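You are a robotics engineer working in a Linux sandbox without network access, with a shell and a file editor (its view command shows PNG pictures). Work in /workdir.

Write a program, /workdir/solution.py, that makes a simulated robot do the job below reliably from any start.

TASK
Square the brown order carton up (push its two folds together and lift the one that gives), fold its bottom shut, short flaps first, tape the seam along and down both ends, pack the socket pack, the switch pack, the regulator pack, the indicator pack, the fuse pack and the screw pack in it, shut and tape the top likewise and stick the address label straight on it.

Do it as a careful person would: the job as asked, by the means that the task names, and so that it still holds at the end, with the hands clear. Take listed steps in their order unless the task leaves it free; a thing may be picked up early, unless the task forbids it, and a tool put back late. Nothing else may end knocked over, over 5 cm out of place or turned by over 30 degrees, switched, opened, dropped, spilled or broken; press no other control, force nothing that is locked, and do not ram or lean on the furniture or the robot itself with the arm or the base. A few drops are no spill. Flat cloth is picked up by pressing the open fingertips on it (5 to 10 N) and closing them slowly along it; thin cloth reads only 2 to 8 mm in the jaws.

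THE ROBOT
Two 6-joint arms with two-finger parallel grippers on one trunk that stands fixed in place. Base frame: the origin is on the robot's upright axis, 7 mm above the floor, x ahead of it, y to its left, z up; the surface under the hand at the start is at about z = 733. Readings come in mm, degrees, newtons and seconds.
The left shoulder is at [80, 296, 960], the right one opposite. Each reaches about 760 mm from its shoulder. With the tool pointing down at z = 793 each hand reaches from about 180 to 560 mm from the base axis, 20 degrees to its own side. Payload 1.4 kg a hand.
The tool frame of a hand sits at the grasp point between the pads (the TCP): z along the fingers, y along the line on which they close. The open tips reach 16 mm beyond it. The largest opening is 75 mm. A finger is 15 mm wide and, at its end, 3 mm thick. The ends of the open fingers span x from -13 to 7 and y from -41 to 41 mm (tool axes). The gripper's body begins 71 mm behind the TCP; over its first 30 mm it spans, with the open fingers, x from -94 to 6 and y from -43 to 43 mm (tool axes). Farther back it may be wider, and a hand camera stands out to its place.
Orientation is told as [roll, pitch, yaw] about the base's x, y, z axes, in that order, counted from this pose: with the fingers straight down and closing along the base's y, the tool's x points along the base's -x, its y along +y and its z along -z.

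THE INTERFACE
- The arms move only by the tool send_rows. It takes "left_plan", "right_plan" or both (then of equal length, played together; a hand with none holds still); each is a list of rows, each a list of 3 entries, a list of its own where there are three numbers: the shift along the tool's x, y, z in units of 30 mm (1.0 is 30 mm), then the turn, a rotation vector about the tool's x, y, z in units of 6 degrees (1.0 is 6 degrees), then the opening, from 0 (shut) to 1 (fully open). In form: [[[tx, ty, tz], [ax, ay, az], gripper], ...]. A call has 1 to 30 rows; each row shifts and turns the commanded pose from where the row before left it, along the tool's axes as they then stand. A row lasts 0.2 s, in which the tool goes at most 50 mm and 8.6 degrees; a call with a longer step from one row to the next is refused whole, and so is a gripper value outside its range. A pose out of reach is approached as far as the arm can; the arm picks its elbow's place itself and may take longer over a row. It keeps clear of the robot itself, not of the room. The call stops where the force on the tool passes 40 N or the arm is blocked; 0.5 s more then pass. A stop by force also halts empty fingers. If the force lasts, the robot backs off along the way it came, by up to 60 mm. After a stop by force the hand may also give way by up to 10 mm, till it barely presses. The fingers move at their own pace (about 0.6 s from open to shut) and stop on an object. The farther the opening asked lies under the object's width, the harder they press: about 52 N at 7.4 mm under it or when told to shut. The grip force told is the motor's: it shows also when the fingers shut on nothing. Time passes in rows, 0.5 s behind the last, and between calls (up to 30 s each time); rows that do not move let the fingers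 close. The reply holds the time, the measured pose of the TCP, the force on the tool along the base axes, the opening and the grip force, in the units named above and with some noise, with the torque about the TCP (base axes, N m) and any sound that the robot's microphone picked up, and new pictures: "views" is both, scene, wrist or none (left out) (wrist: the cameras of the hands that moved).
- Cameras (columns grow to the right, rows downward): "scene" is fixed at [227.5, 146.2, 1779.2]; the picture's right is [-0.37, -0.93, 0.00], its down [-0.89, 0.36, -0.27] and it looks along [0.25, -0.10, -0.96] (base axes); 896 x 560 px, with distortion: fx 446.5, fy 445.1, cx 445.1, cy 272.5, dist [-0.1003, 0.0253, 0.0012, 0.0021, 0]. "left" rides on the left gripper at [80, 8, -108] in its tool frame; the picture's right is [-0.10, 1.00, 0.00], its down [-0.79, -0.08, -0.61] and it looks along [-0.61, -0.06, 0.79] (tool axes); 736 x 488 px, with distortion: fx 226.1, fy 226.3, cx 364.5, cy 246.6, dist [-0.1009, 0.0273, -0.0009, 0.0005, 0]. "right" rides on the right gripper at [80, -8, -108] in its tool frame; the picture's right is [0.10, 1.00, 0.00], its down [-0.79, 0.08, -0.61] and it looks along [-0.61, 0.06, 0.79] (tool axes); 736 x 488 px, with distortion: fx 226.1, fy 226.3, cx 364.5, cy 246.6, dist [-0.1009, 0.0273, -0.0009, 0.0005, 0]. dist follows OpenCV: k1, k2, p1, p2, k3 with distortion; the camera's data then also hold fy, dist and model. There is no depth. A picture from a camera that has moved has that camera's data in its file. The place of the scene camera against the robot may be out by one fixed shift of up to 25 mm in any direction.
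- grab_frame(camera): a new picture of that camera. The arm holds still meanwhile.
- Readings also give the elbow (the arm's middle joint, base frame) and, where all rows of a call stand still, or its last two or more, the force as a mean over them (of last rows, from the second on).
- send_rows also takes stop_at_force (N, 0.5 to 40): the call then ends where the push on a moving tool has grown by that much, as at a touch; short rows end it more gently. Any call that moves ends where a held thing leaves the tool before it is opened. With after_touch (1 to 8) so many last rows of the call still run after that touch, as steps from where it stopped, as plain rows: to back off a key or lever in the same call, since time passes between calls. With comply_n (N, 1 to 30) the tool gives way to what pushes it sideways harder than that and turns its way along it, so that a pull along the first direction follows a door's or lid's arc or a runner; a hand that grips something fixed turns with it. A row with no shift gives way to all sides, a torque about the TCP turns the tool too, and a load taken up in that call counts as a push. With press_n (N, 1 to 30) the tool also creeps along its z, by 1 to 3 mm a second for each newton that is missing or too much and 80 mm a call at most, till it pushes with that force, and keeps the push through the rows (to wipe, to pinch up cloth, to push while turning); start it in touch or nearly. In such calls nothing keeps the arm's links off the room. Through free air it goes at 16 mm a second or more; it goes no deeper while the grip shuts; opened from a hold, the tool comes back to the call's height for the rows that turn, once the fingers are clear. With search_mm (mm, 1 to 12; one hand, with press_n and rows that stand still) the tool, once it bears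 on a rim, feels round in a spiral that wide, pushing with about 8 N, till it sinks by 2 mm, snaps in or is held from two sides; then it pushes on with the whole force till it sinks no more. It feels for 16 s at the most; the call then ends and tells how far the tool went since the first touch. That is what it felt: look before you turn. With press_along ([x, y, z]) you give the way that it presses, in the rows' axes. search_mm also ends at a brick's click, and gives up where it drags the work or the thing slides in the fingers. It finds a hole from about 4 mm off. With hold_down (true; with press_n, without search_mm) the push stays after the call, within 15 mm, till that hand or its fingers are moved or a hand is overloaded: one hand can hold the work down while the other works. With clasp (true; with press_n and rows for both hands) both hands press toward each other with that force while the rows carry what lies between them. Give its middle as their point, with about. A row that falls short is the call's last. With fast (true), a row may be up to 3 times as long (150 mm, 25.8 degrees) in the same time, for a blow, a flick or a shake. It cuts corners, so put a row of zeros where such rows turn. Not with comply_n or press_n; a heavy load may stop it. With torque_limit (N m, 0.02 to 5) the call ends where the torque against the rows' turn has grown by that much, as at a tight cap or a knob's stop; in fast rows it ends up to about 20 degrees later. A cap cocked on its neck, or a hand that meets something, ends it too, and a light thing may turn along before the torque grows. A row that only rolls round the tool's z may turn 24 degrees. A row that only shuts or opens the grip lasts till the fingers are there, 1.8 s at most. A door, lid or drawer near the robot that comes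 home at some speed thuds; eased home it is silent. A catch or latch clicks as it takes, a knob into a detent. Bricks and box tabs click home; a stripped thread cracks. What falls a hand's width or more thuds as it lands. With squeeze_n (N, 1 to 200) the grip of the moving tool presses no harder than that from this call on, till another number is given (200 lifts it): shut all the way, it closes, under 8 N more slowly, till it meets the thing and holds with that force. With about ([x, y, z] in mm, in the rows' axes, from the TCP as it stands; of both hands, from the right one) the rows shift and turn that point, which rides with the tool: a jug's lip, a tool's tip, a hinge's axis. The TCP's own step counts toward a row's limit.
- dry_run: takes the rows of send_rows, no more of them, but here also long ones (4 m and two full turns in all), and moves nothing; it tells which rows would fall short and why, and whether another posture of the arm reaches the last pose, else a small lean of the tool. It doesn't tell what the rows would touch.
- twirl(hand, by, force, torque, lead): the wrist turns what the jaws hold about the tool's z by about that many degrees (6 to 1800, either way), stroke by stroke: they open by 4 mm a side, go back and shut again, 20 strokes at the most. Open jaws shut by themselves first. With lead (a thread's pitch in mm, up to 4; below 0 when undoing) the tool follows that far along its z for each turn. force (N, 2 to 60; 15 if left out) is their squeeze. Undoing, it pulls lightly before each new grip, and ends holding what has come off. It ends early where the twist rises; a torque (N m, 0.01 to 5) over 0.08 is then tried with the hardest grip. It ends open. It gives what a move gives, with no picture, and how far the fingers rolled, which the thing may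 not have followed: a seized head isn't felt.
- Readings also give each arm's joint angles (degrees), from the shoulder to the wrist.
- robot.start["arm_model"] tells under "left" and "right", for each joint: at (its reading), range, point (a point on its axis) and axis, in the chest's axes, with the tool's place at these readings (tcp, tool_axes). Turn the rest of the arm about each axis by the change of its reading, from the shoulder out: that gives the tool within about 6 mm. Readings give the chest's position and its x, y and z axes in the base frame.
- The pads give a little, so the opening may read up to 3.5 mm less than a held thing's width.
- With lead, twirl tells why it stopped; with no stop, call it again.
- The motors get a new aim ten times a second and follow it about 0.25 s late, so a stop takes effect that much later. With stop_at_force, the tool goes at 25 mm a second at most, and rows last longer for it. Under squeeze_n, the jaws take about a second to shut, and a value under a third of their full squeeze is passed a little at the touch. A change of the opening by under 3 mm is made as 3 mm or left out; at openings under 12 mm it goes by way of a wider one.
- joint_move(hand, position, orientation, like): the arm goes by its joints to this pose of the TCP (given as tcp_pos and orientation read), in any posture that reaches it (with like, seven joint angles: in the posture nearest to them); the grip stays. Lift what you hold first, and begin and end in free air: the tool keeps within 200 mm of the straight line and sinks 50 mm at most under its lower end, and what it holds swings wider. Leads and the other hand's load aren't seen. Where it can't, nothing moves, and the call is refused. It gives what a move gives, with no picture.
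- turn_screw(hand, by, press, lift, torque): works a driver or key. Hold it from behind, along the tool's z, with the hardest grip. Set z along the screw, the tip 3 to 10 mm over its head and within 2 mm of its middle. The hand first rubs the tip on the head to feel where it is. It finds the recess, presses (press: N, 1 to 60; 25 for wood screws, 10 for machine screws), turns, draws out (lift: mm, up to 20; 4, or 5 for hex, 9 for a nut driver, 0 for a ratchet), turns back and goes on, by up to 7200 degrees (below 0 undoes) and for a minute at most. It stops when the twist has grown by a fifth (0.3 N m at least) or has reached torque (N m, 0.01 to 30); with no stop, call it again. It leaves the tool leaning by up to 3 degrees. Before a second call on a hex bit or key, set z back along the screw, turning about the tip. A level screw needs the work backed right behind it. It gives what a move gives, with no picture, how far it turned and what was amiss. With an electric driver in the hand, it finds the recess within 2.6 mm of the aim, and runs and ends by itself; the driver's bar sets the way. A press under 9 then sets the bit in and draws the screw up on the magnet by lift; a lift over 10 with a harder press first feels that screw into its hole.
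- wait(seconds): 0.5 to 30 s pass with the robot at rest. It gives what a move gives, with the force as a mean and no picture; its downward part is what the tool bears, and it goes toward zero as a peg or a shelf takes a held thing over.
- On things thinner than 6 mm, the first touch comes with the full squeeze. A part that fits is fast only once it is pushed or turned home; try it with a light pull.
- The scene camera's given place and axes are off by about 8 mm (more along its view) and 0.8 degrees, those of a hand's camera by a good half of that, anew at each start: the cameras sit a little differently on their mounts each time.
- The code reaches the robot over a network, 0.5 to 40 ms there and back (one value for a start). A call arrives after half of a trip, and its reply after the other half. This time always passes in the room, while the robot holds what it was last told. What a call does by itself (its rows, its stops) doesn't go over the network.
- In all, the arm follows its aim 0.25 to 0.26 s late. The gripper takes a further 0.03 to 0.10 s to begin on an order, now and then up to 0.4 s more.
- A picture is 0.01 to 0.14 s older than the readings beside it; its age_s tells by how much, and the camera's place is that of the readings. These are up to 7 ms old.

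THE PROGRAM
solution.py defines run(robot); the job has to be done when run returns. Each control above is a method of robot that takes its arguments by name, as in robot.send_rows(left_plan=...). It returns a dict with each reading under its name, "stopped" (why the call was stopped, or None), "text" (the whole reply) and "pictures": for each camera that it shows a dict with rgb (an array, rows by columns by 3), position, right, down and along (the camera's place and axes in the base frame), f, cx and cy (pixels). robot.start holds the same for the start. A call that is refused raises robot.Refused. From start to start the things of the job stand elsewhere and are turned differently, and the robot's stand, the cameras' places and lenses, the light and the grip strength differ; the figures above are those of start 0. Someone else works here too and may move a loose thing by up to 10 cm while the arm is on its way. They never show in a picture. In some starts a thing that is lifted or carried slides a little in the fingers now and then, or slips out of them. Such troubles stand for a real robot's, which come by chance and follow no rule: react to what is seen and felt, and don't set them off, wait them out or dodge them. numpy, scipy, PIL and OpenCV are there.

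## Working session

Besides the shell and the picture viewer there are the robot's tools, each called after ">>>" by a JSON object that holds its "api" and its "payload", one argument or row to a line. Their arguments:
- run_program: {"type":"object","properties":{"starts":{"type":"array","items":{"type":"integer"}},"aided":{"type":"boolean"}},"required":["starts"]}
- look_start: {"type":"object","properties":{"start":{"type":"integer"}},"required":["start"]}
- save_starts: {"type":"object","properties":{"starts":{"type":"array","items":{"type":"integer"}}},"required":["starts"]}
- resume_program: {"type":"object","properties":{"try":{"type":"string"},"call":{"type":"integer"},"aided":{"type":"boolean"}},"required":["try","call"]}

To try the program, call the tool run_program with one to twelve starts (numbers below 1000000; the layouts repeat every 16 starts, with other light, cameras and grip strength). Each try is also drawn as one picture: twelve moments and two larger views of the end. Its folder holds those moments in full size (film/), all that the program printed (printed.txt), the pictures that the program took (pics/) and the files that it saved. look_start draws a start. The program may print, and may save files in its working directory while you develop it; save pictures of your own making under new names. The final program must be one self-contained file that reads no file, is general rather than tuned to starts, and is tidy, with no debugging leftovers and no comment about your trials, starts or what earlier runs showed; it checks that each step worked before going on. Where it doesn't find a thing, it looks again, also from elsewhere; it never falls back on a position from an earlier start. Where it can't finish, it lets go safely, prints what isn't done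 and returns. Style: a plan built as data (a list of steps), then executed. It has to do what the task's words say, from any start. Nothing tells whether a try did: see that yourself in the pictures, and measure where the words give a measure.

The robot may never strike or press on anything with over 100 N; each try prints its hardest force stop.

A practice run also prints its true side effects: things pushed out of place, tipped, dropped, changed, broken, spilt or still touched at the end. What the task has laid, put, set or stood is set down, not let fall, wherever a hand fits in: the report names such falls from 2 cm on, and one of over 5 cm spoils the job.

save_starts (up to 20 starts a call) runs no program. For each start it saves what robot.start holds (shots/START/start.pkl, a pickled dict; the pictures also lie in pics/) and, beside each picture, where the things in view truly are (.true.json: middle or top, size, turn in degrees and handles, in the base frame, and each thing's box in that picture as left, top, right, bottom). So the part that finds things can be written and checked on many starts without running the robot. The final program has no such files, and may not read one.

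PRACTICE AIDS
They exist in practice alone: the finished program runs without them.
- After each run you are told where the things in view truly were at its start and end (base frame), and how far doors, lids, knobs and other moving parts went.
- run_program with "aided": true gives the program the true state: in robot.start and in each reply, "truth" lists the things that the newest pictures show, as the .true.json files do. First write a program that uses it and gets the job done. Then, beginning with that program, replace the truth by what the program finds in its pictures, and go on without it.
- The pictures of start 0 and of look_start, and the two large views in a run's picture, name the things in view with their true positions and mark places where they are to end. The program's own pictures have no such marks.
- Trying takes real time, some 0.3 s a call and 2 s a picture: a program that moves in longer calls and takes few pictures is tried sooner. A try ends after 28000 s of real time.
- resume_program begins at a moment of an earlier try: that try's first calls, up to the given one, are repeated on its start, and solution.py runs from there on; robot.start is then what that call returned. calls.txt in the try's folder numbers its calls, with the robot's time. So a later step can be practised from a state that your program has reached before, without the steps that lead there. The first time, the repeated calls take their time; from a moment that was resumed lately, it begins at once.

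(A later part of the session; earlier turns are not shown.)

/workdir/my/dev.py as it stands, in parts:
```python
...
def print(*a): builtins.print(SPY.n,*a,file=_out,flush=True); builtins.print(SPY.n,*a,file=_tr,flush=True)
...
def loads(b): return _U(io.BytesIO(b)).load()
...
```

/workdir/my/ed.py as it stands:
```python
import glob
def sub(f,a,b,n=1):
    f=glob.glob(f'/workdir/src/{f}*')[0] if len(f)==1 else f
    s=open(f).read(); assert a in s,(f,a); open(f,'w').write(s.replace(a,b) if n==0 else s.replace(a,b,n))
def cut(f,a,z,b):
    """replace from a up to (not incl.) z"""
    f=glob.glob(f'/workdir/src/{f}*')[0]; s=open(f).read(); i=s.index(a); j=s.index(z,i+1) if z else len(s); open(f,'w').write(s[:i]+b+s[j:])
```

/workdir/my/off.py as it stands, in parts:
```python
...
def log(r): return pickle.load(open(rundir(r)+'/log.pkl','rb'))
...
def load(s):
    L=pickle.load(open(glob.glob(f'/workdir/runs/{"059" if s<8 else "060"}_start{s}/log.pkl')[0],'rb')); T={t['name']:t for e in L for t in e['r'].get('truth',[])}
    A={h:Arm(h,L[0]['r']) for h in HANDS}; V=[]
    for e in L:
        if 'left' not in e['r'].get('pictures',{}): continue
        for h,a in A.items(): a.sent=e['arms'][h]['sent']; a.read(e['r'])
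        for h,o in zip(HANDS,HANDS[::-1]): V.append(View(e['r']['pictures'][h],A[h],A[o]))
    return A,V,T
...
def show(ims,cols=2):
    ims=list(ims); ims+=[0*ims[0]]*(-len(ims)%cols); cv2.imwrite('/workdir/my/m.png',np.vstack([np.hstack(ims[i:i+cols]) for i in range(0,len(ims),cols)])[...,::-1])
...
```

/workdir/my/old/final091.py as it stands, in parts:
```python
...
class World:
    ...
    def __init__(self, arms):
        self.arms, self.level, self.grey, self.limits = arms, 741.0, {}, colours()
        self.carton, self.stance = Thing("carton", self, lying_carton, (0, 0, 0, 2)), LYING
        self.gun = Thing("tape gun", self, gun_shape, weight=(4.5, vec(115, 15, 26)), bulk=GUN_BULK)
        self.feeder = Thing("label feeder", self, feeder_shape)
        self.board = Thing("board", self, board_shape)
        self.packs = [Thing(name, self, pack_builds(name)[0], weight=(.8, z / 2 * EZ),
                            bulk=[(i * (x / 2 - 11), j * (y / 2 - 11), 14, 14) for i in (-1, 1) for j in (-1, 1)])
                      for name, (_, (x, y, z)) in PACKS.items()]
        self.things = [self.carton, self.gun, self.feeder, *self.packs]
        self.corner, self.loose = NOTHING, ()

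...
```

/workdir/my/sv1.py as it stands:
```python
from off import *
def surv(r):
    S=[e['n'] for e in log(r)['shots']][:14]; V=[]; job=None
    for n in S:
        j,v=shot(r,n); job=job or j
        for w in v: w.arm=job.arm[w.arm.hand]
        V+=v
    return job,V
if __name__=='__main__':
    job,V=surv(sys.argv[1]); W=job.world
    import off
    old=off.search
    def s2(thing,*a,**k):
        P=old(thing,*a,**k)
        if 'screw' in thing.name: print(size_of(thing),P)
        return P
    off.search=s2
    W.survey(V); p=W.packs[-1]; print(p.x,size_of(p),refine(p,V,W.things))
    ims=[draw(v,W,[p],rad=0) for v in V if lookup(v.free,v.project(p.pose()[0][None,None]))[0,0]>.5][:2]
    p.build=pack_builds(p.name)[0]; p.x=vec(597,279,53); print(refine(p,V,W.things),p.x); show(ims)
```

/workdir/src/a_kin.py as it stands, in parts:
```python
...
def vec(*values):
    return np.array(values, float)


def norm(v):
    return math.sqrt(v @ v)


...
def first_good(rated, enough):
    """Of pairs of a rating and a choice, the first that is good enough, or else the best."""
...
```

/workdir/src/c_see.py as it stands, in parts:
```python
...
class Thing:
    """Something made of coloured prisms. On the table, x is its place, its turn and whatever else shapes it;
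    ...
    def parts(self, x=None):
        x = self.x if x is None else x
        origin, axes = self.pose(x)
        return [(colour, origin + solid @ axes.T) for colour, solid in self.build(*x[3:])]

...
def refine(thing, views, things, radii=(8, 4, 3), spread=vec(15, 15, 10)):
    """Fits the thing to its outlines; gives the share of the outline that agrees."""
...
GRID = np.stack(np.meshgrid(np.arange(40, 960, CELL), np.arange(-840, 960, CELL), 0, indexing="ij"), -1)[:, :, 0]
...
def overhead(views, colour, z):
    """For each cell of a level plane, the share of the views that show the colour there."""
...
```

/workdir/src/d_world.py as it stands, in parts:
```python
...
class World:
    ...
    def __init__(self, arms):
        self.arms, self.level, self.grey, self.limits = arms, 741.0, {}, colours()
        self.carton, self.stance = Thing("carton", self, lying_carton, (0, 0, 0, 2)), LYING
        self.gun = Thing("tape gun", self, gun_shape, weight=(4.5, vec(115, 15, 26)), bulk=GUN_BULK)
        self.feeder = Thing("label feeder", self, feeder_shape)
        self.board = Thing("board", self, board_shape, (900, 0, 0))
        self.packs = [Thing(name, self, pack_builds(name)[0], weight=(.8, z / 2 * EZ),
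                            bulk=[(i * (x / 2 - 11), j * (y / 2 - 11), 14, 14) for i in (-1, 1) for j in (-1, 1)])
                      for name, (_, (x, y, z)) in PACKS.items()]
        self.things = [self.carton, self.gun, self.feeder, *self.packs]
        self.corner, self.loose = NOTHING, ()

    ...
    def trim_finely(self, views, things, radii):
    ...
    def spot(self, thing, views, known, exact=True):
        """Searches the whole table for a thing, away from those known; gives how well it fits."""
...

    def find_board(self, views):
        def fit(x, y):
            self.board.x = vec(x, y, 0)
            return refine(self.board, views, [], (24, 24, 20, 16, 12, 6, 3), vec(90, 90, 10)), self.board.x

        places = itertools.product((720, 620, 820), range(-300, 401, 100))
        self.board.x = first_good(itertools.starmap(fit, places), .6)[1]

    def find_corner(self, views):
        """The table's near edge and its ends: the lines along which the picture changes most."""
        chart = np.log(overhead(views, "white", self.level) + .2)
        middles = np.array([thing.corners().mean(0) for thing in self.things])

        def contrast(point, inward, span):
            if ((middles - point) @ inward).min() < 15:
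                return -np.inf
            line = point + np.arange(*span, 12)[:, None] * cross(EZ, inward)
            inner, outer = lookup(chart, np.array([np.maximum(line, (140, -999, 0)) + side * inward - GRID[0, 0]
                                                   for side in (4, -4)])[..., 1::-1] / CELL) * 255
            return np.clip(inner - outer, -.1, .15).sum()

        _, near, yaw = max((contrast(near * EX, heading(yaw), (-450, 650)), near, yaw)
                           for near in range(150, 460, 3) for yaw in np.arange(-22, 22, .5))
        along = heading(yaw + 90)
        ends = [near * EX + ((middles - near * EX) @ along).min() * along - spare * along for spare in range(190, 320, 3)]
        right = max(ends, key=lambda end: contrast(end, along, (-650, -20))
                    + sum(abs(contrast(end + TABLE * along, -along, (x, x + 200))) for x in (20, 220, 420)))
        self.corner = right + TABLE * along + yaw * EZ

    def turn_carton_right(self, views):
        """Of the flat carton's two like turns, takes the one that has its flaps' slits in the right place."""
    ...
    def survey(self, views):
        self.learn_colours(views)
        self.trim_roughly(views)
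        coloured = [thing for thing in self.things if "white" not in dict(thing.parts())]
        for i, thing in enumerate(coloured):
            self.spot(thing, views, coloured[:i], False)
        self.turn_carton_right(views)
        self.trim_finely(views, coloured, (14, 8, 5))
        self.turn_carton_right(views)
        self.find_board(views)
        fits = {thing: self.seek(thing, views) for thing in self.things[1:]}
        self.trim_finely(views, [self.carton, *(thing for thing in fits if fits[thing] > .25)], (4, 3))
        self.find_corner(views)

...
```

```bash
cd /workdir/my && cat > sv5.py <<'E'
from sv1 import *
import off
for r in sys.argv[1:]:
    job,V=surv(r); W=job.world; F=loads(log(r)['states'][0]['job']).world
    old=W.trim_finely
    def tf(v,th,rad):
        print(r,*['%s%s'%(t.name[:4],(t.x-f.x)[:2]) for t,f in zip(W.things,F.things)]); old(v,th,rad)
    W.trim_finely=tf; W.survey(V)
E
export OMP_NUM_THREADS=1; (python3 sv5.py 087_start80 087_start67 > /tmp/a0 2>&1 & python3 sv5.py 087_start86 087_start61 > /tmp/a1 2>&1; wait); cat /tmp/a0 /tmp/a1
```

```text
087_start80 cart[4 63] tape[-6 6] labe[-392 500] sock[-22 1] swit[113 -718] regu[362 -436] indi[-5 -5] fuse[-16 511] scre[-499 -306]
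087_start80 cart[6 47] tape[-0 0] labe[-0 1] sock[0 1] swit[117 -706] regu[201 -510] indi[-0 0] fuse[-1 1] scre[-0 1]
087_start67 cart[372 -122] tape[-3 4] labe[-388 476] sock[-3 -1] swit[176 -567] regu[-5 -2] indi[-8 -5] fuse[1 -5] scre[-554 -179]
087_start67 cart[412 25] tape[-1 -1] labe[-1 -1] sock[-1 0] swit[-1 0] regu[-1 0] indi[-1 0] fuse[-1 1] scre[-1 -0]
087_start86 cart[146 -137] tape[-0 -1] labe[-443 445] sock[-8 6] swit[-6 2] regu[-5 4] indi[-4 4] fuse[-7 -2] scre[-275 -409]
087_start86 cart[139 -121] tape[-1 1] labe[-1 1] sock[-0 -1] swit[-0 -0] regu[-0 -1] indi[-0 -0] fuse[-1 -0] scre[-1 -0]
087_start61 cart[-27 -22] tape[16 -52] labe[-540 343] sock[-8 -1] swit[-8 -2] regu[-6 -7] indi[-9 -7] fuse[-64 -100] scre[-558 -459]
087_start61 cart[-10 -25] tape[2 0] labe[2 0] sock[1 -1] swit[0 -1] regu[1 -0] indi[0 -1] fuse[-27 -53] scre[1 -0]
```

```bash
cd /workdir && cat > /tmp/e.py <<'E'
import sys; sys.path.insert(0,'/workdir/my')
from ed import *
cut('d','    def find_board','    def find_corner','''    def find_board(self, views, enough):
        """Fits the board, beginning where its brown drawings show."""
        def fit(x, y):
            self.board.x = vec(x - 55, y, 0)
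            return refine(self.board, views, [], (24, 24, 20, 16, 12, 6, 3), vec(90, 90, 10)), self.board.x

        chart = cv2.blur(overhead(views, "brown", self.level + 90), (95, 45)) * (GRID[..., 0] > 620)
        places = [GRID.reshape(-1, 3)[chart.argmax(), :2], *itertools.product((770, 670, 870), range(-300, 401, 100))]
        self.board.x = first_good(itertools.starmap(fit, places), enough)[1]

''')
sub('d','''        coloured = [thing for thing in self.things if "white" not in dict(thing.parts())]
        for i, thing in enumerate(coloured):
            self.spot(thing, views, coloured[:i], False)
        self.turn_carton_right(views)
        self.trim_finely(views, coloured, (14, 8, 5))
        self.turn_carton_right(views)
        self.find_board(views)
''','''        self.find_board(views, 0)
        for i, thing in enumerate(self.things):
            self.spot(thing, views, self.things[:i], False)
        self.turn_carton_right(views)
        self.trim_finely(views, self.things, (14, 8, 5))
        self.turn_carton_right(views)
        self.find_board(views, .6)
''')
sub('d','Thing("board", self, board_shape, (900, 0, 0))','Thing("board", self, board_shape)')
E
python3 /tmp/e.py && cd my && cat > sv3.py <<'E'
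from sv1 import *
import off
runs=[d.split('/')[-2] for d in sorted(glob.glob('/workdir/runs/%s/log.pkl'%sys.argv[2]))][int(sys.argv[1])::2]
class Stop(Exception): pass
for r in runs:
    try: job,V=surv(r); F=loads(log(r)['states'][0]['job']).world; assert log(r)['states'][0]['next']==1
    except Exception: continue
    W=job.world; L=int(r.split('start')[1])%16
    def tf(v,th,rad): raise Stop
    W.trim_finely=tf
    try: W.survey(V)
    except Stop: pass
    e=max((norm((t.x-f.x)[:2]),t.name) for t,f in zip(W.things,F.things))
    print(L,r[:3]+r[9:],W.board.x-pickle.load(open(f'/tmp/cal{L}.pkl','rb'))[3],'%d %.4s;'%e,flush=True)
E
export OMP_NUM_THREADS=1; (timeout 570 python3 sv3.py 0 '0[89][2-7]_*' > /tmp/a0 2>&1 & timeout 570 python3 sv3.py 1 '0[89][2-7]_*' > /tmp/a1 2>&1; wait); cat /tmp/a0 /tmp/a1 | sort -n | tr '\n' ' '
```

```text
0 08348 [0 6 -3] 16 fuse; 0 0840 [-0 6 -2] 21 sock; 0 08664 [0 6 -3] 14 sock; 0 08780 [-3 7 -3] 22 sock; 1 08549 [2 -3 1] 14 fuse; 1 08665 [10 1 2] 14 fuse; 1 08765 [3 -1 1] 9 fuse; 2 08334 [8 1 -1] 9 indi; 2 0842 [14 -2 -1] 17 indi; 2 08550 [208 29 -7] 16 indi; 2 08666 [19 -7 3] 17 indi; 2 08782 [11 -3 -0] 17 indi; 3 0843 [5 4 1] 7 indi; 3 08551 [33 10 2] 19 indi; 3 08667 [2 2 1] 9 indi; 3 08767 [2 2 1] 9 indi; 4 08236 [1 1 4] 12 cart; 4 08552 [-2 7 2] 10 indi; 4 08668 [-9 1 -2] 12 labe; 5 08237 [5 -6 -1] 30 regu; 5 08553 [5 -1 0] 22 regu; 5 08669 [3 2 1] 20 regu; 6 08322 [3 4 -3] 15 fuse; 6 08554 [5 -3 -2] 10 fuse; 6 08786 [13 4 -2] 10 sock; 7 0847 [9 8 0] 16 fuse; 7 08555 [-10 -6 3] 19 fuse; 7 08671 [-11 -8 2] 20 fuse; 7 092103 [0 1 1] 13 labe; 8 08556 [3 -2 0] 11 indi; 8 08672 [20 9 0] 6 indi; 9 08341 [10 -12 -1] 16 regu; 9 0849 [13 -16 -0] 12 labe; 9 08557 [8 -12 -0] 17 indi; 9 08789 [-5 -10 -2] 21 regu; 10 08326 [17 2 -0] 16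 regu; 10 08342 [20 7 0] 19 regu; 10 08558 [9 11 1] 25 fuse; 11 08343 [-178 -78 -22] 19 regu; 11 08559 [-181 -77 -23] 22 regu; 11 08675 [7 5 2] 27 regu; 11 08775 [9 7 2] 26 regu; 12 08560 [25 1 2] 31 fuse; 12 08776 [5 -5 2] 19 fuse; 12 092108 [20 4 2] 588 scre; 13 08329 [-160 -67 -1] 557 fuse; 13 08345 [4 -0 1] 23 fuse; 13 08413 [-154 -73 -16] 137 fuse; 13 08661 [-153 -67 -17] 135 fuse; 13 08761 [-158 -67 -19] 138 fuse; 13 08777 [-157 -75 -16] 133 fuse; 14 08246 [17 1 2] 24 regu; 14 08330 [10 -2 2] 25 regu; 14 08346 [16 0 2] 24 regu; 14 08662 [4 -1 2] 20 regu; 14 08778 [8 -1 2] 25 regu; 15 08247 [9 -1 0] 6 fuse; 15 08347 [9 -0 0] 5 tape; 15 08663 [2 -7 0] 9 fuse; 15 08763 [1 -6 0] 12 fuse; 
```

```bash
cd /workdir && wc -l src/*.py && cat src/d_world.py
```

```text
   206 src/a_kin.py
   269 src/b_arm.py
   309 src/c_see.py
   296 src/d_world.py
   174 src/e_job.py
   389 src/f_things.py
   379 src/g_carton.py
   190 src/h_plan.py
  2212 total


# ---------------------------------------------------------------- the things of the job

PACKS = {"socket pack": ("green", (50, 62, 44)), "switch pack": ("navy", (50, 62, 44)),
         "regulator pack": ("orange", (50, 60, 42)), "indicator pack": ("red", (48, 60, 28)),
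         "fuse pack": ("yellow", (48, 60, 32)), "screw pack": ("white", (40, 55, 30))}
# The carton, outside: half its length and width, its board, and a flap's length.
LONG, WIDE, BOARD, FLAP = 113.5, 78.5, 3.5, 75.0
# How high the short flaps' creases lie over the table.
UPTURNED_RIM, UPRIGHT_RIM = 178.0, 106.0
# The length of the table; a wall stands at its right end.
TABLE = 1400


def pack_shape(colour, size):
    x, y, z = size
    return [(colour, block(-x / 2, x / 2, -y / 2, y / 2, z - .1 if colour == "white" else 0, z))]


def pack_builds(name):
    """A pack's shapes: lying on its broad face, and standing on either narrow one."""
    colour, (x, y, z) = PACKS[name]
    return [partial(pack_shape, colour, size) for size in ((x, y, z), (z, y, x), (z, x, y))]


def size_of(pack):
    return pack.build.args[1]


def lying_carton(opening):
    """The carton on its front wall, top flaps towards x; its end walls stand at the opening angle."""
    c, s = cs(opening)
    inner = [vec(110, BOARD), vec(-110, BOARD), vec(-110 - 150 * c, BOARD + 150 * s), vec(110 - 150 * c, BOARD + 150 * s)]
    walls = []
    for a, b, half in zip(inner, inner[1:] + inner[:1], (128.5, 125, 128.5, 125)):
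        out = BOARD * unit(vec(a[1] - b[1], b[0] - a[0]))
        walls.append(("brown", prism([a, b, b + out, a + out], -half, half)[..., [2, 0, 1]]))
    return walls


def standing_carton(rim, opening, *folds):
    """The carton with four flaps up, folded by these angles: the left, right, far and near one."""
    parts = [block(-WIDE, WIDE, -LONG, LONG, 0, BOARD)] if rim == UPRIGHT_RIM else []
    for side, fold in zip((90, -90, 0, 180), folds):
        out, half, height = (LONG, WIDE, rim) if side % 180 else (WIDE, LONG, rim + BOARD)
        flap = block(-BOARD / 2, BOARD / 2, BOARD - half, half - BOARD, 0, FLAP) @ rot(EY, -fold).T
        parts += [solid @ rot(EZ, side).T for solid in (block(out - BOARD, out, -half, half, 0, height),
                                                        flap + (out - BOARD / 2, 0, height))]
    return [("brown", solid - solid[..., :1] * cs(opening)[0] * EY) for solid in parts]


def tipped_carton():
    """The carton on its back wall, its shut bottom towards x."""
    return [("brown", block(-100, 85, -LONG, LONG, 0, 2 * WIDE))]


# The carton's shape, and what shapes it at first, after each quarter turn away from the robot.
STANCES = [(lying_carton, (90,)), (partial(standing_carton, UPTURNED_RIM), (90, 0, 0, 0, 0)),
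           (tipped_carton, ()), (partial(standing_carton, UPRIGHT_RIM), (90, 0, 0, 0, 0))]
LYING, UPTURNED, TIPPED, UPRIGHT = range(4)
GUN_BULK = [(-45, 0, 30, 16), (-10, 0, 30, 16), (103, 0, 30, 28), (153, 0, 30, 28), (103, 50, 30, 28),
            (153, 50, 30, 28), (195, -15, 27, 25), (233, -33, 15, 14), (233, -33, 45, 14)]


def gun_shape():
    """The tape gun on its side, from the middle of its handle: head, roll, hub and handle."""
    return [(None, prism([(50, -30), (247, -45), (247, -19), (150, 50)], 0, 54)),
            ("amber", prism(disc(128.5, 25, 53), 5.5, 54.5)), ("scarlet", prism(disc(128.5, 25, 33), 54, 55)),
            ("scarlet", block(-59.5, 67, -10, 10, 15, 44.5))]


def feeder_shape():
    """The feeder, from the middle of its label, whose free end lies towards -x."""
    return [(None, block(-33, 85, -60, 60, 0, 75)), ("white", block(-57, 57, -38, 38, 75.4, 75.5))]


def board_shape():
    """The board with the instructions, from the middle of its foot."""
    return [("white", block(0, 2, -211, 211, 6, 307) @ rot(EY, 30).T)]


class World:
    """Where the things are, as far as the hands' cameras have shown."""

    def __init__(self, arms):
        self.arms, self.level, self.grey, self.limits = arms, 741.0, {}, colours()
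        self.carton, self.stance = Thing("carton", self, lying_carton, (0, 0, 0, 2)), LYING
        self.gun = Thing("tape gun", self, gun_shape, weight=(4.5, vec(115, 15, 26)), bulk=GUN_BULK)
        self.feeder = Thing("label feeder", self, feeder_shape)
        self.board = Thing("board", self, board_shape)
        self.packs = [Thing(name, self, pack_builds(name)[0], weight=(.8, z / 2 * EZ),
                            bulk=[(i * (x / 2 - 11), j * (y / 2 - 11), 14, 14) for i in (-1, 1) for j in (-1, 1)])
                      for name, (_, (x, y, z)) in PACKS.items()]
        self.things = [self.carton, self.gun, self.feeder, *self.packs]
        self.corner, self.loose = NOTHING, ()

    def pose(self, x):
        return vec(x[0], x[1], self.level), rot(EZ, x[2])

    def tabletop(self, *bounds):
        """A block in the axes of the table, counted from its near left corner."""
        origin, axes = self.pose(self.corner)
        return origin + block(*bounds) @ axes.T

    def brinks(self):
        return [self.tabletop(-500, 0, -1800, 200), self.tabletop(-500, 900, -20, 400)]

    def solids(self, *without):
        standing = [thing for thing in (*self.things, self.board) if thing not in without and thing.holder is None]
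        return [self.tabletop(-600, 900, -TABLE - 300, -TABLE, 0, 900),
                *(solid for thing in standing for _, solid in thing.parts())]

    def learn_colours(self, views):
        spots = GRID[65:165:2, 80:330:2] + self.level * EZ
        for hand, arm in self.arms.items():
            own = [view for view in views if view.arm is arm]
            tint = np.median([view.tint() for view in own], 0)
            shades = np.vstack([lookup(view.rgb, pixels)[lookup(view.free, pixels) > .9]
                                for view in own for pixels in [view.project(spots)]]) / tint
            self.grey[hand] = tint * np.median(shades.max(1)[shades.min(1) > .75 * shades.max(1)])
        self.balance(views)
        green, brown = (np.median(hue_image(np.vstack([view.rgb[view.mask[colour] > 0][::9] / view.grey
                                                       for view in views])[None])[0], 0) for colour in ("green", "brown"))
        self.limits = colours(float(np.clip(green[0] - 119, -9, 9)), float(brown[1]))
        self.balance(views)

    def balance(self, views):
        for view in views:
            view.balance(self.grey[view.arm.hand], self.limits)
        return views

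    def adjust(self, residuals, x, spread, noise, rounds):
        """Fits both arms' trims together with some further unknowns."""
        left, right = self.arms.values()

        def whole(y):
            left.trim, right.trim = y[:21].copy(), y[21:42].copy()
            return residuals(y[42:])

        y, _ = solve(whole, np.concatenate([left.trim, right.trim, x]), np.concatenate([TRIM_SPREAD, TRIM_SPREAD, spread]),
                     noise, rounds, np.concatenate([TRIM, TRIM, x]))
        return y[42:]

    def trim_roughly(self, views):
        marks = [landmark(views, colour) for colour in ("green", "yellow", "red", "orange")]

        def residuals(x):
            poses = {view: view.pose() for view in views}
            return 226 * np.concatenate([unit((point - poses[view][0]) @ poses[view][1]) - ray
                                         for point, (_, sights) in zip(x.reshape(-1, 3), marks) for view, ray in sights])

        x = np.concatenate([point for point, _ in marks])
        for noise in (15, 4):
            x = self.adjust(residuals, x, np.tile((60, 60, 8), len(marks)), noise, 3)

    def trim_finely(self, views, things, radii):
        for radius in radii:
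            matches = [(view, k, match) for view in views for k, thing in enumerate(things)
                       for match, _ in [edges(view, thing, self.things, radius)] if len(match[0])]

            def residuals(x):
                self.level, halos = x[-1], x[3::4]
                for thing, values in zip(things, x[:-1].reshape(-1, 4)):
                    thing.x[:3] = values[:3]
                poses, corners = {view: view.pose() for view in views}, [thing.corners() for thing in things]
                return np.concatenate([misses(poses[view], corners[k], match) - halos[k]
                                       for view, k, match in matches])

            x = vec(*np.ravel([(*thing.x[:3], 0) for thing in things]), self.level)
            self.adjust(residuals, x, vec(*(20, 20, 10, .2) * len(things), 20), max(.8, radius / 5), 2)

    def spot(self, thing, views, known, exact=True):
        """Searches the whole table for a thing, away from those known; gives how well it fits."""
        allowed = np.ones(GRID.shape[:2], np.uint8)
        for other in known:
            for _, solid in other.parts() if other is not thing else ():
                paint(allowed, solid, 0)
        paint(allowed, np.vstack([self.board.corners(), self.board.corners() + 400 * EX]), 0)
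        layers = {colour: self.level + solid[..., 2].max() for colour, solid in thing.build(*thing.x[3:]) if colour}
        yaws = range(-180, 180, 6) if thing is self.gun else range(-90, 90, 6)
        places, fits = search(thing, views, layers, yaws, cv2.erode(allowed, np.ones((7, 7)))), []
        thing.x[:3] = places[0]
        if not exact:
            return None
        for place in places:
            for turn in (0, 90) if thing in self.packs else (0,):
                thing.x[:3] = place + turn * EZ
                fits.append((refine(thing, views, known), list(thing.x)))
        fit, thing.x[:] = max(fits)
        return fit

    def seek(self, thing, views):
        """The same, on each of the faces that the thing may lie on."""
        fits, builds = [], pack_builds(thing.name) if thing in self.packs and len(views) > 2 else [thing.build]
        for k, build in enumerate(builds):
            thing.build = build
            fits.append((self.spot(thing, views, self.things) - .04 * bool(k), k, list(thing.x)))
        fit, k, thing.x[:] = max(fits)
        thing.build = builds[k]
        return fit

    def find_board(self, views, enough):
        """Fits the board, beginning where its brown drawings show."""
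        def fit(x, y):
            self.board.x = vec(x - 55, y, 0)
            return refine(self.board, views, [], (24, 24, 20, 16, 12, 6, 3), vec(90, 90, 10)), self.board.x

        chart = cv2.blur(overhead(views, "brown", self.level + 90), (95, 45)) * (GRID[..., 0] > 620)
        places = [GRID.reshape(-1, 3)[chart.argmax(), :2], *itertools.product((770, 670, 870), range(-300, 401, 100))]
        self.board.x = first_good(itertools.starmap(fit, places), enough)[1]

    def find_corner(self, views):
        """The table's near edge and its ends: the lines along which the picture changes most."""
        chart = np.log(overhead(views, "white", self.level) + .2)
        middles = np.array([thing.corners().mean(0) for thing in self.things])

        def contrast(point, inward, span):
            if ((middles - point) @ inward).min() < 15:
                return -np.inf
            line = point + np.arange(*span, 12)[:, None] * cross(EZ, inward)
            inner, outer = lookup(chart, np.array([np.maximum(line, (140, -999, 0)) + side * inward - GRID[0, 0]
                                                   for side in (4, -4)])[..., 1::-1] / CELL) * 255
            return np.clip(inner - outer, -.1, .15).sum()

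        _, near, yaw = max((contrast(near * EX, heading(yaw), (-450, 650)), near, yaw)
                           for near in range(150, 460, 3) for yaw in np.arange(-22, 22, .5))
        along = heading(yaw + 90)
        ends = [near * EX + ((middles - near * EX) @ along).min() * along - spare * along for spare in range(190, 320, 3)]
        right = max(ends, key=lambda end: contrast(end, along, (-650, -20))
                    + sum(abs(contrast(end + TABLE * along, -along, (x, x + 200))) for x in (20, 220, 420)))
        self.corner = right + TABLE * along + yaw * EZ

    def turn_carton_right(self, views):
        """Of the flat carton's two like turns, takes the one that has its flaps' slits in the right place."""
        origin, axes = self.carton.pose()
        other = vec(*(origin - 150 * axes[:, 1])[:2], wrap(self.carton.x[2] + 180), 2)

        def slits(x):
            origin, axes = self.carton.pose(x)
            points = origin + np.array([[(t, u, 11) for u in range(-56, -23)] for t in (-110, -90, -70, 70, 90, 110)]) @ axes.T
            lines = [line for view in views for pixels in [view.project(points)]
                     for line in lookup(view.rgb, pixels)[..., 0][lookup(view.free, pixels).min(1) > .5]]
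            return np.mean([line.min() / (np.median(line) + 1e-6) for line in lines])

        self.carton.x = min(self.carton.x, other, key=slits)

    def survey(self, views):
        self.learn_colours(views)
        self.trim_roughly(views)
        self.find_board(views, 0)
        for i, thing in enumerate(self.things):
            self.spot(thing, views, self.things[:i], False)
        self.turn_carton_right(views)
        self.trim_finely(views, self.things, (14, 8, 5))
        self.turn_carton_right(views)
        self.find_board(views, .6)
        fits = {thing: self.seek(thing, views) for thing in self.things[1:]}
        self.trim_finely(views, [self.carton, *(thing for thing in fits if fits[thing] > .25)], (4, 3))
        self.find_corner(views)

    def find_carton(self, views, anywhere):
        """Fits the carton's place, turn and squareness, and the folds of its loose flaps."""
        carton = self.carton
        stiff = self.stance == UPRIGHT or self.stance == UPTURNED and carton.x[4] > 60
        steps = vec(25, 25, 12, 20 if self.stance == LYING else .9 if stiff else 4,
                    *(30 if i in self.loose else .01 for i in range(4, 8)))[:len(carton.x)]
        if anywhere:
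            cover(carton, views, "brown", steps)
        fit = refine(carton, views, self.things, spread=vec(15, 15, 10, *steps[3:] / 5))
        if stiff:
            carton.x[3] = np.clip(carton.x[3], 87, 93)
        return fit

    def stand(self, stance, place):
        self.stance, (self.carton.build, shape) = stance, STANCES[stance]
        self.carton.x = vec(*place[:3], *shape)

    def find(self, thing, views, anywhere=True):
        """Looks for a thing where it was and then everywhere; tells whether it was found."""
        before = thing.x.copy(), thing.build
        if thing is self.carton:
            fit = self.find_carton(views, anywhere)
        else:
            fit = refine(thing, views, self.things, (12, 6, 3))
            if anywhere and (fit < .6 or thing in self.packs and len(views) > 2):
                near = thing.x.copy(), thing.build
                anew = self.seek(thing, views) - .1 * (norm((thing.x - near[0])[:2]) > 30)
                if anew < fit:
                    thing.x, thing.build = near
                fit = max(fit, anew)
        note(self, thing, before[0], fit)  #DEV
        found = fit >= .3 and (anywhere or abs(thing.x - before[0])[:3].max() < 12)
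        if not found:
            thing.x, thing.build = before
        return found
```

```bash
cd /workdir/my && cat sv1.py sv3.py && cat ma.sh sum.sh && ls /workdir | head -30; ls /workdir/* -d | wc -l
```

```text
from off import *
def surv(r):
    S=[e['n'] for e in log(r)['shots']][:14]; V=[]; job=None
    for n in S:
        j,v=shot(r,n); job=job or j
        for w in v: w.arm=job.arm[w.arm.hand]
        V+=v
    return job,V
if __name__=='__main__':
    job,V=surv(sys.argv[1]); W=job.world
    import off
    old=off.search
    def s2(thing,*a,**k):
        P=old(thing,*a,**k)
        if 'screw' in thing.name: print(size_of(thing),P)
        return P
    off.search=s2
    W.survey(V); p=W.packs[-1]; print(p.x,size_of(p),refine(p,V,W.things))
    ims=[draw(v,W,[p],rad=0) for v in V if lookup(v.free,v.project(p.pose()[0][None,None]))[0,0]>.5][:2]
    p.build=pack_builds(p.name)[0]; p.x=vec(597,279,53); print(refine(p,V,W.things),p.x); show(ims)
from sv1 import *
import off
runs=[d.split('/')[-2] for d in sorted(glob.glob('/workdir/runs/%s/log.pkl'%sys.argv[2]))][int(sys.argv[1])::2]
class Stop(Exception): pass
for r in runs:
    try: job,V=surv(r); F=loads(log(r)['states'][0]['job']).world; assert log(r)['states'][0]['next']==1
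    except Exception: continue
    W=job.world; L=int(r.split('start')[1])%16
    def tf(v,th,rad): raise Stop
    W.trim_finely=tf
    try: W.survey(V)
    except Stop: pass
    e=max((norm((t.x-f.x)[:2]),t.name) for t,f in zip(W.things,F.things))
    print(L,r[:3]+r[9:],W.board.x-pickle.load(open(f'/tmp/cal{L}.pkl','rb'))[3],'%d %.4s;'%e,flush=True)
#!/bin/bash
# mock on all layouts, two at once
cd /workdir/my; python3 mk.py tries=3 "$@" || exit 1
export OMP_NUM_THREADS=1 N=60
timeout 560 python3 mock.py 0 1 2 3 4 5 6 7 > /tmp/ma0.txt 2>&1 & timeout 560 python3 mock.py 8 9 10 11 12 13 14 15 > /tmp/ma1.txt 2>&1; wait
cat /tmp/ma0.txt /tmp/ma1.txt | grep -vE "slot|park |draw |l20|l5-c|l6-c|l8-c|l9-c|r4-c|r5-c|took|down |stage|route right -[1-5] |== end" | tr '\n' ' ' | sed 's/--- layout/\n/g; s/  */ /g' | cut -c1-${W:-330}
#!/bin/bash
# short summary of the last batch
P=${P:-$(ls /workdir/runs | tail -1 | cut -d_ -f1)}
for D in /workdir/runs/${P}_start${S:-*}; do echo "--- $(basename $D)"; awk '$2=="=="&&$3!="end"{s=$3;next} /   |  (slot|stage|park|gauge|draw|!route)/&&!/tape [0-9]|label at/{next} {print s": "$0}' $D/out.txt | cut -c1-${W:-130} | head -${N:-14}; grep -A30 Traceback $D/printed.txt | tail -4; done
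my
pics
runs
shots
solution.py
src
start0
7
```

```bash
cd /workdir && cat src/c_see.py
```

```text
# ---------------------------------------------------------------- seeing

def colours(shift=0.0, card=.4):
    """Lowest and highest hue, saturation and brightness (the table's is 1), for the packs' shift of hue
    and the carton's saturation."""
    return {"brown": ((20, .55 * card, .22), (46, card + .25, 9)),
            "green": ((90, .28, .15), (150, 1, 9)),
            "yellow": ((39 + shift / 2, 1.1 * card, .18), (64, 1, 9)),
            "orange": ((11 + shift, 1.22 * card, .16), (32 + shift, 1, 9)),
            "red": ((-24, .38, .15), (11 + shift, 1, 9)),
            "navy": ((185, .11, .1), (245, .7, 1)),
            "pale": ((-40, 0, .15), (320, .55 * card, 9)),
            "scarlet": ((-22, .3, .15), (15, 1, 9)),
            "amber": ((17, card + .1, .15), (42, 1, 9))}


def lookup(image, pixels):
    pixels = pixels.astype(np.float32)
    return cv2.remap(image, pixels[..., 0], pixels[..., 1], cv2.INTER_LINEAR) / np.float32(255)


def patch(across, along, z=0):
    """Points a millimetre apart that fill a level rectangle of these half sides; a row for each step along."""
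    return np.stack(np.meshgrid(np.arange(-across, across + 1), np.arange(-along, along + 1), z), -1)[:, :, 0]


def hue_image(rgb):
    hsv = cv2.cvtColor(rgb.astype(np.float32), cv2.COLOR_RGB2HSV)
    hsv[..., 0] = (hsv[..., 0] + 40) % 360 - 40
    return hsv


def own_hand(width):
    """Solids, in the tool's axes, that cover the gripper as its own camera sees it."""
    parts = [block(-98, 10, -56, 56, -110, -62), block(-80, -6, -40, 40, -260, -110)]
    for side in (1, -1):
        inner = width / 2 - 2
        parts.append(np.array([block(-90, 10, inner, inner + 46, -70, 0)[0],
                               block(-9, 10, inner, inner + 9, 0, 19)[1]]) * (1, side, 1))
    return parts


class View:
    """A hand camera's picture, free of distortion, whose place follows the arm's trim."""

    def __init__(self, picture, arm, other):
        self.arm, self.q = arm, arm.q
        p, R = arm.told
        self.seat = (R.T @ (picture["position"] - p),
                     R.T @ np.array([picture[axis] for axis in ("right", "down", "along")]).T)
        self.focus, self.middle = vec(picture["f"], picture.get("fy", picture["f"])), vec(picture["cx"], picture["cy"])
        lens = np.vstack([np.column_stack([np.diag(self.focus), self.middle]), EZ])
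        raw = cv2.undistort(picture["rgb"], lens, vec(*picture.get("dist", np.zeros(5))))
        self.rgb = cv2.GaussianBlur(raw, (0, 0), .6)
        self.free = self.unblocked(raw.any(-1), other)

    def pose(self):
        p, R = self.arm.place(self.q)
        return p + R @ (self.seat[0] + self.arm.trim[15:18]), R @ from_rotvec(self.arm.trim[18:]) @ self.seat[1]

    def rays(self, pixels):
        """Unit rays in the camera's axes."""
        rays = np.concatenate([(pixels - self.middle) / self.focus, np.ones((*pixels.shape[:-1], 1))], -1)
        return rays / np.linalg.norm(rays, axis=-1, keepdims=True)

    def project(self, points):
        eye, axes = self.pose()
        local = (points - eye) @ axes
        return local[..., :2] / np.maximum(local[..., 2:], .1) * self.focus + self.middle

    def unblocked(self, filled, other):
        """The part of the picture that neither hand nor arm hides."""
        height, width = filled.shape
        rays = self.rays(np.stack(np.meshgrid(np.arange(1.5, width, 4), np.arange(1.5, height, 4)), -1))
        hidden = np.zeros(rays.shape[:2], bool)
        for solid in own_hand(self.arm.width):
            hidden |= pierced(faces(solid), self.seat[0] + self.arm.trim[15:18], rays @ self.seat[1].T)
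        eye, axes = self.pose()
        own, others = (arm.balls(arm.posture(arm.q))[:ARM_BALLS] for arm in (self.arm, other))
        for *centre, radius in (*others, *own[WRIST_BALL:]):
            local = (centre - eye) @ axes
            hidden |= rays @ local > math.sqrt(max(0, local @ local - (radius + 10) ** 2))
        shown = cv2.resize((~hidden).astype(np.uint8), (width, height)) & filled
        return 255 * cv2.erode(shown, np.ones((5, 5)))

    def tint(self):
        """The colour cast, from the many grey pixels."""
        pixels = self.rgb[::4, ::4].reshape(-1, 3)
        logs = np.log(pixels[(pixels.max(1) < 245) & (pixels.min(1) > 25)])
        return np.exp(np.median(logs - logs.mean(1, keepdims=True), 0))

    def balance(self, grey, limits):
        self.grey = grey
        hsv = hue_image(self.rgb / 255 / grey)
        self.mask = {colour: cv2.inRange(hsv, *span) & self.free for colour, span in limits.items()}
        self.mask["white"] = (np.clip(160 * (hsv[..., 2] * (1 - hsv[..., 1]) - .3), 0, 255)).astype(np.uint8) & self.free


class Thing:
    """Something made of coloured prisms. On the table, x is its place, its turn and whatever else shapes it;
    in a hand, x is how far it has slid and turned between the jaws."""

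    def __init__(self, name, world, build, x=NOTHING, weight=(0, NOTHING), bulk=()):
        self.name, self.world, self.build, self.x = name, world, build, np.array(x, float)
        self.weight, self.bulk = weight, np.array(bulk, float)
        self.holder = self.grasp = self.source = None

    def seat(self, x=None):
        """The tool's pose in the thing's own axes."""
        x = self.x if x is None else x
        return Way(self.grasp.p + self.grasp.R @ (x[0], 0, x[1]), self.grasp.R @ rot(EY, x[2]))

    def pose(self, x=None):
        if self.holder is None:
            return self.world.pose(self.x if x is None else x)
        (p, R), seat = self.holder.place(self.holder.q), self.seat(x)
        return p - R @ seat.R.T @ seat.p, R @ seat.R.T

    def parts(self, x=None):
        x = self.x if x is None else x
        origin, axes = self.pose(x)
        return [(colour, origin + solid @ axes.T) for colour, solid in self.build(*x[3:])]

    def corners(self, x=None):
        return np.vstack([solid.reshape(-1, 3) for _, solid in self.parts(x)])


def outline(solid, eye):
    """The pairs of corners that bound a prism as seen from the eye, each pair in the same sense."""
    normals, offsets = faces(solid)
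    front, n = normals @ eye > offsets, solid.shape[1]
    rays = solid.reshape(-1, 3) - eye
    return [(a, b) if cross(rays[a], rays[b]) @ rays.mean(0) < 0 else (b, a) for i in range(n)
            for a, b, other in ((i, (i + 1) % n, n), (n + i, n + (i + 1) % n, n + 1), (i, n + i, (i - 1) % n))
            if front[i] != front[other]]


def edges(view, thing, things, radius):
    """Where the thing's outline truly runs: the two corners of each edge and a ray that touches it.
    Also gives the number of outline points that were in sight."""
    eye, found, first, tried = view.pose()[0], [np.zeros((0, 5))], 0, 0
    parts = thing.parts()
    hiding = [faces(solid) for other in things if other is not thing for _, solid in other.parts()]
    for colour, solid in parts:
        corners, start = solid.reshape(-1, 3), first
        first += len(corners)
        spots = [(i, j, t) for i, j in outline(solid, eye) for length in [norm(corners[i] - corners[j])] if length > 8
                 for t in np.linspace(0, 1, int(length / (5 + length / 30)) + 2)[1:-1]]
        if not colour or not spots:
            continue
        i, j, t = map(np.array, zip(*spots))
        along = corners[j] - corners[i]
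        points = corners[i] + t[:, None] * along
        outward = np.cross(along, points - eye)
        outward *= (np.sign(((points - corners.mean(0)) * outward).sum(1)) / np.linalg.norm(outward, axis=1))[:, None]
        pixels = view.project(points)
        keep = lookup(view.free, pixels[None])[0] > .5
        if not keep.any():
            continue
        for planes in hiding + [faces(other) for shade, other in parts if shade and other is not solid]:
            keep &= ~pierced(planes, eye, points + 2 * outward - eye)
        tried += keep.sum()
        normals = (view.project(points + along * 1e-3) - pixels)[:, ::-1] * (1, -1)
        normals *= (np.sign(((view.project(points + outward) - pixels) * normals).sum(1))
                    / (np.linalg.norm(normals, axis=1) + 1e-12))[:, None]
        scale = np.clip(np.linalg.norm(points - eye, axis=1, keepdims=True) / 226, .25, 1)
        good, true = crossings(view, colour, pixels, normals, round(radius / scale.mean()))
        found.append(np.column_stack([start + i, start + j, scale * view.rays(true)])[keep & good])
    found = np.vstack(found)
    return (found[:, 0].astype(int), found[:, 1].astype(int), found[:, 2:]), tried


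def crossings(view, colour, pixels, normals, radius):
    """Along each normal: whether the colour gives way to something grey, and exactly where."""
    steps = np.arange(-radius - 4, radius + 4.1, .5)
    lines = pixels[:, None] + steps[:, None] * normals[:, None]
    total = np.cumsum(lookup(view.mask[colour], lines), 1)
    drop = (2 * total[:, 8:-8] - total[:, 2:-14] - total[:, 14:-2]) / 6 * (1 - .004 * abs(steps[8:-8]))
    near = np.take_along_axis(lines, (drop.argmax(1)[:, None] + np.arange(1, 16))[..., None], 1)
    shades = lookup(view.rgb, near) / view.grey
    inside, outside = shades[:, :3].mean(1), shades[:, -3:].mean(1) + 1e-6
    good = (drop.max(1) > (.08 if colour == "white" else .7)) & (lookup(view.free, near).min(1) > .5)
    telling = inside - outside
    telling -= .95 * outside * ((telling * outside).sum(1) / (outside ** 2).sum(1))[:, None]
    share = np.einsum("nkc,nc->nk", shades[:, 2:-2] - outside[:, None], telling)
    share = np.clip(share / (((inside - outside) * telling).sum(1)[:, None] + 1e-9), 0, 1)
    return good & (outside.min(1) > .68 * outside.max(1)), near[:, 2] + normals * (share.sum(1)[:, None] / 2 - .25)


def misses(pose, corners, match):
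    """How far the matched rays pass outside their edges: in pixels or, from close by, in millimetres."""
    (eye, axes), (i, j, rays) = pose, match
    normals = np.cross(corners[i] - eye, corners[j] - eye)
    return 226 * (normals * (rays @ axes.T)).sum(1) / np.linalg.norm(normals, axis=1)


def refine(thing, views, things, radii=(8, 4, 3), spread=vec(15, 15, 10)):
    """Fits the thing to its outlines; gives the share of the outline that agrees."""
    start = thing.x.copy()
    for radius in radii:
        found = [(view.pose(), *edges(view, thing, things, radius)) for view in views]

        def residuals(x):
            corners = thing.corners(x)
            return np.concatenate([misses(pose, corners, match) for pose, match, _ in found])

        thing.x, r = solve(residuals, thing.x, spread, max(.8, radius / 5), centre=start)
    return float(np.exp(-r * r / 3).sum() / (15 + sum(tried for *_, tried in found)))


def cover(thing, views, colour, steps):
    """Shifts, turns and folds a large thing until it covers the most of its colour and the least else."""
    worth = [cv2.resize(2 * view.mask[colour].astype(np.float32) - view.free, None, fx=.25, fy=.25,
                        interpolation=cv2.INTER_AREA) / 255 for view in views]
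    start = thing.x.copy()

    def score(x):
        solids, total = np.array([solid.reshape(-1, 3) for _, solid in thing.parts(x)]), 0
        for view, chart in zip(views, worth):
            shadow = np.zeros(chart.shape, np.uint8)
            for pixels in np.clip(4 * view.project(solids) - 6, -1e4, 1e4).astype(np.int32):
                cv2.fillConvexPoly(shadow, cv2.convexHull(pixels), 1, shift=4)
            total += chart[shadow > 0].sum()
        return total - 15 * (abs(x - start) / steps).sum()

    best = score(start)
    for scale in (1, 1, 1, 1, 1, .5, .5, .5, .25, .25, .12):
        for step in scale * np.vstack([sign * np.diag(steps)[steps > 1] for sign in (1, -1)]):
            value = score(thing.x + step)
            if value > best:
                best, thing.x = value, thing.x + step
    return best


CELL = 4
GRID = np.stack(np.meshgrid(np.arange(40, 960, CELL), np.arange(-840, 960, CELL), 0, indexing="ij"), -1)[:, :, 0]


def paint(chart, points, value, origin=GRID[0, 0]):
    """Fills the hull of some points on a chart of the table."""
    cells = (points.reshape(-1, 3) - origin)[:, 1::-1] / CELL
    cv2.fillConvexPoly(chart, cv2.convexHull((16 * cells).astype(np.int32)), value, shift=4)


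def gaps(shapes):
    """A function that tells how far points lie from the nearest of these shapes, seen from above."""
    chart = np.ones(GRID.shape[:2], np.uint8)
    for shape in shapes:
        paint(chart, shape, 0)
    chart = CELL * cv2.distanceTransform(chart, cv2.DIST_L2, 5)

    def gap(points):
        cells = np.clip(np.rint((points - GRID[0, 0])[..., :2] / CELL).astype(int), 0, np.array(chart.shape) - 1)
        return chart[cells[..., 0], cells[..., 1]]

    return gap


def overhead(views, colour, z):
    """For each cell of a level plane, the share of the views that show the colour there."""
    seen, count, points = 0, .02, (GRID + z * EZ).astype(np.float32)
    for view in views:
        pixels, sight = view.project(points), view.pose()[0] - points
        weight = np.maximum(sight[..., 2], 0) ** 2 / np.einsum("ijk,ijk->ij", sight, sight)
        seen, count = seen + weight * lookup(view.mask[colour], pixels), count + weight * lookup(view.free, pixels)
    return (seen / count).astype(np.float32)


def search(thing, views, layers, yaws, allowed, count=3):
    """The places and turns at which the thing best matches the views, seen at a height for each colour."""
    charts = {colour: overhead(views, colour, z) for colour, z in layers.items()}
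    charts = {colour: np.maximum(chart, np.percentile(chart, 70)) for colour, chart in charts.items()}
    parts, scores = thing.build(*thing.x[3:]), []
    half = int(max(np.linalg.norm(solid[..., :2], axis=-1).max() for _, solid in parts) / CELL) + 5
    for yaw in yaws:
        score = 0
        for colour, chart in charts.items():
            inside, whole = np.zeros((2, 2 * half + 1, 2 * half + 1), np.uint8)
            for shade, solid in parts:
                for image, value in ((whole, 1), (inside, int(shade == colour))):
                    paint(image, solid @ rot(EZ, yaw).T, value, -half * CELL)
            around = cv2.dilate(whole, cv2.getStructuringElement(cv2.MORPH_ELLIPSE, (7, 7))) - inside
            score = score + cv2.filter2D(chart, -1, inside / inside.sum() - around / around.sum())
        scores.append(score * allowed)
    best, turn, places = np.max(scores, 0), np.argmax(scores, 0), []
    for _ in range(count):
        cell = np.unravel_index(best.argmax(), best.shape)
        places.append((float(best[cell]), vec(*GRID[cell][:2], yaws[turn[cell]])))
        best[np.linalg.norm(GRID - GRID[cell], axis=-1) < 30] = 0
    return [place for score, place in places if score >= .6 * places[0][0]]


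def landmark(views, colour):
    """A small patch of one colour that many views agree on: its place, and each view's ray to it."""
    blobs = []
    for view in views:
        count, labels, stats, middles = cv2.connectedComponentsWithStats(view.mask[colour])
        cut = np.unique(labels[cv2.erode(view.free, np.ones((5, 5)), borderValue=0) < 1])
        eye, axes = view.pose()
        for k in range(1, count):
            ray = view.rays(middles[k])
            far = (eye[2] - 760) / max(-(axes @ ray)[2], .02)
            if k not in cut and stats[k, 4] > 40 and 25 < far * math.sqrt(stats[k, 4] * ray[2] ** 3) / 226 < 130:
                blobs.append((view, ray, eye, axes @ ray, eye + far * axes @ ray))
    options = [(point, [(view, ray) for view, ray, eye, way, _ in blobs if unit(point - eye) @ way > cs(10)[0]])
               for *_, point in blobs]
    return max(options, key=lambda option: len({id(view) for view, _ in option[1]}), default=(NOTHING, []))
```

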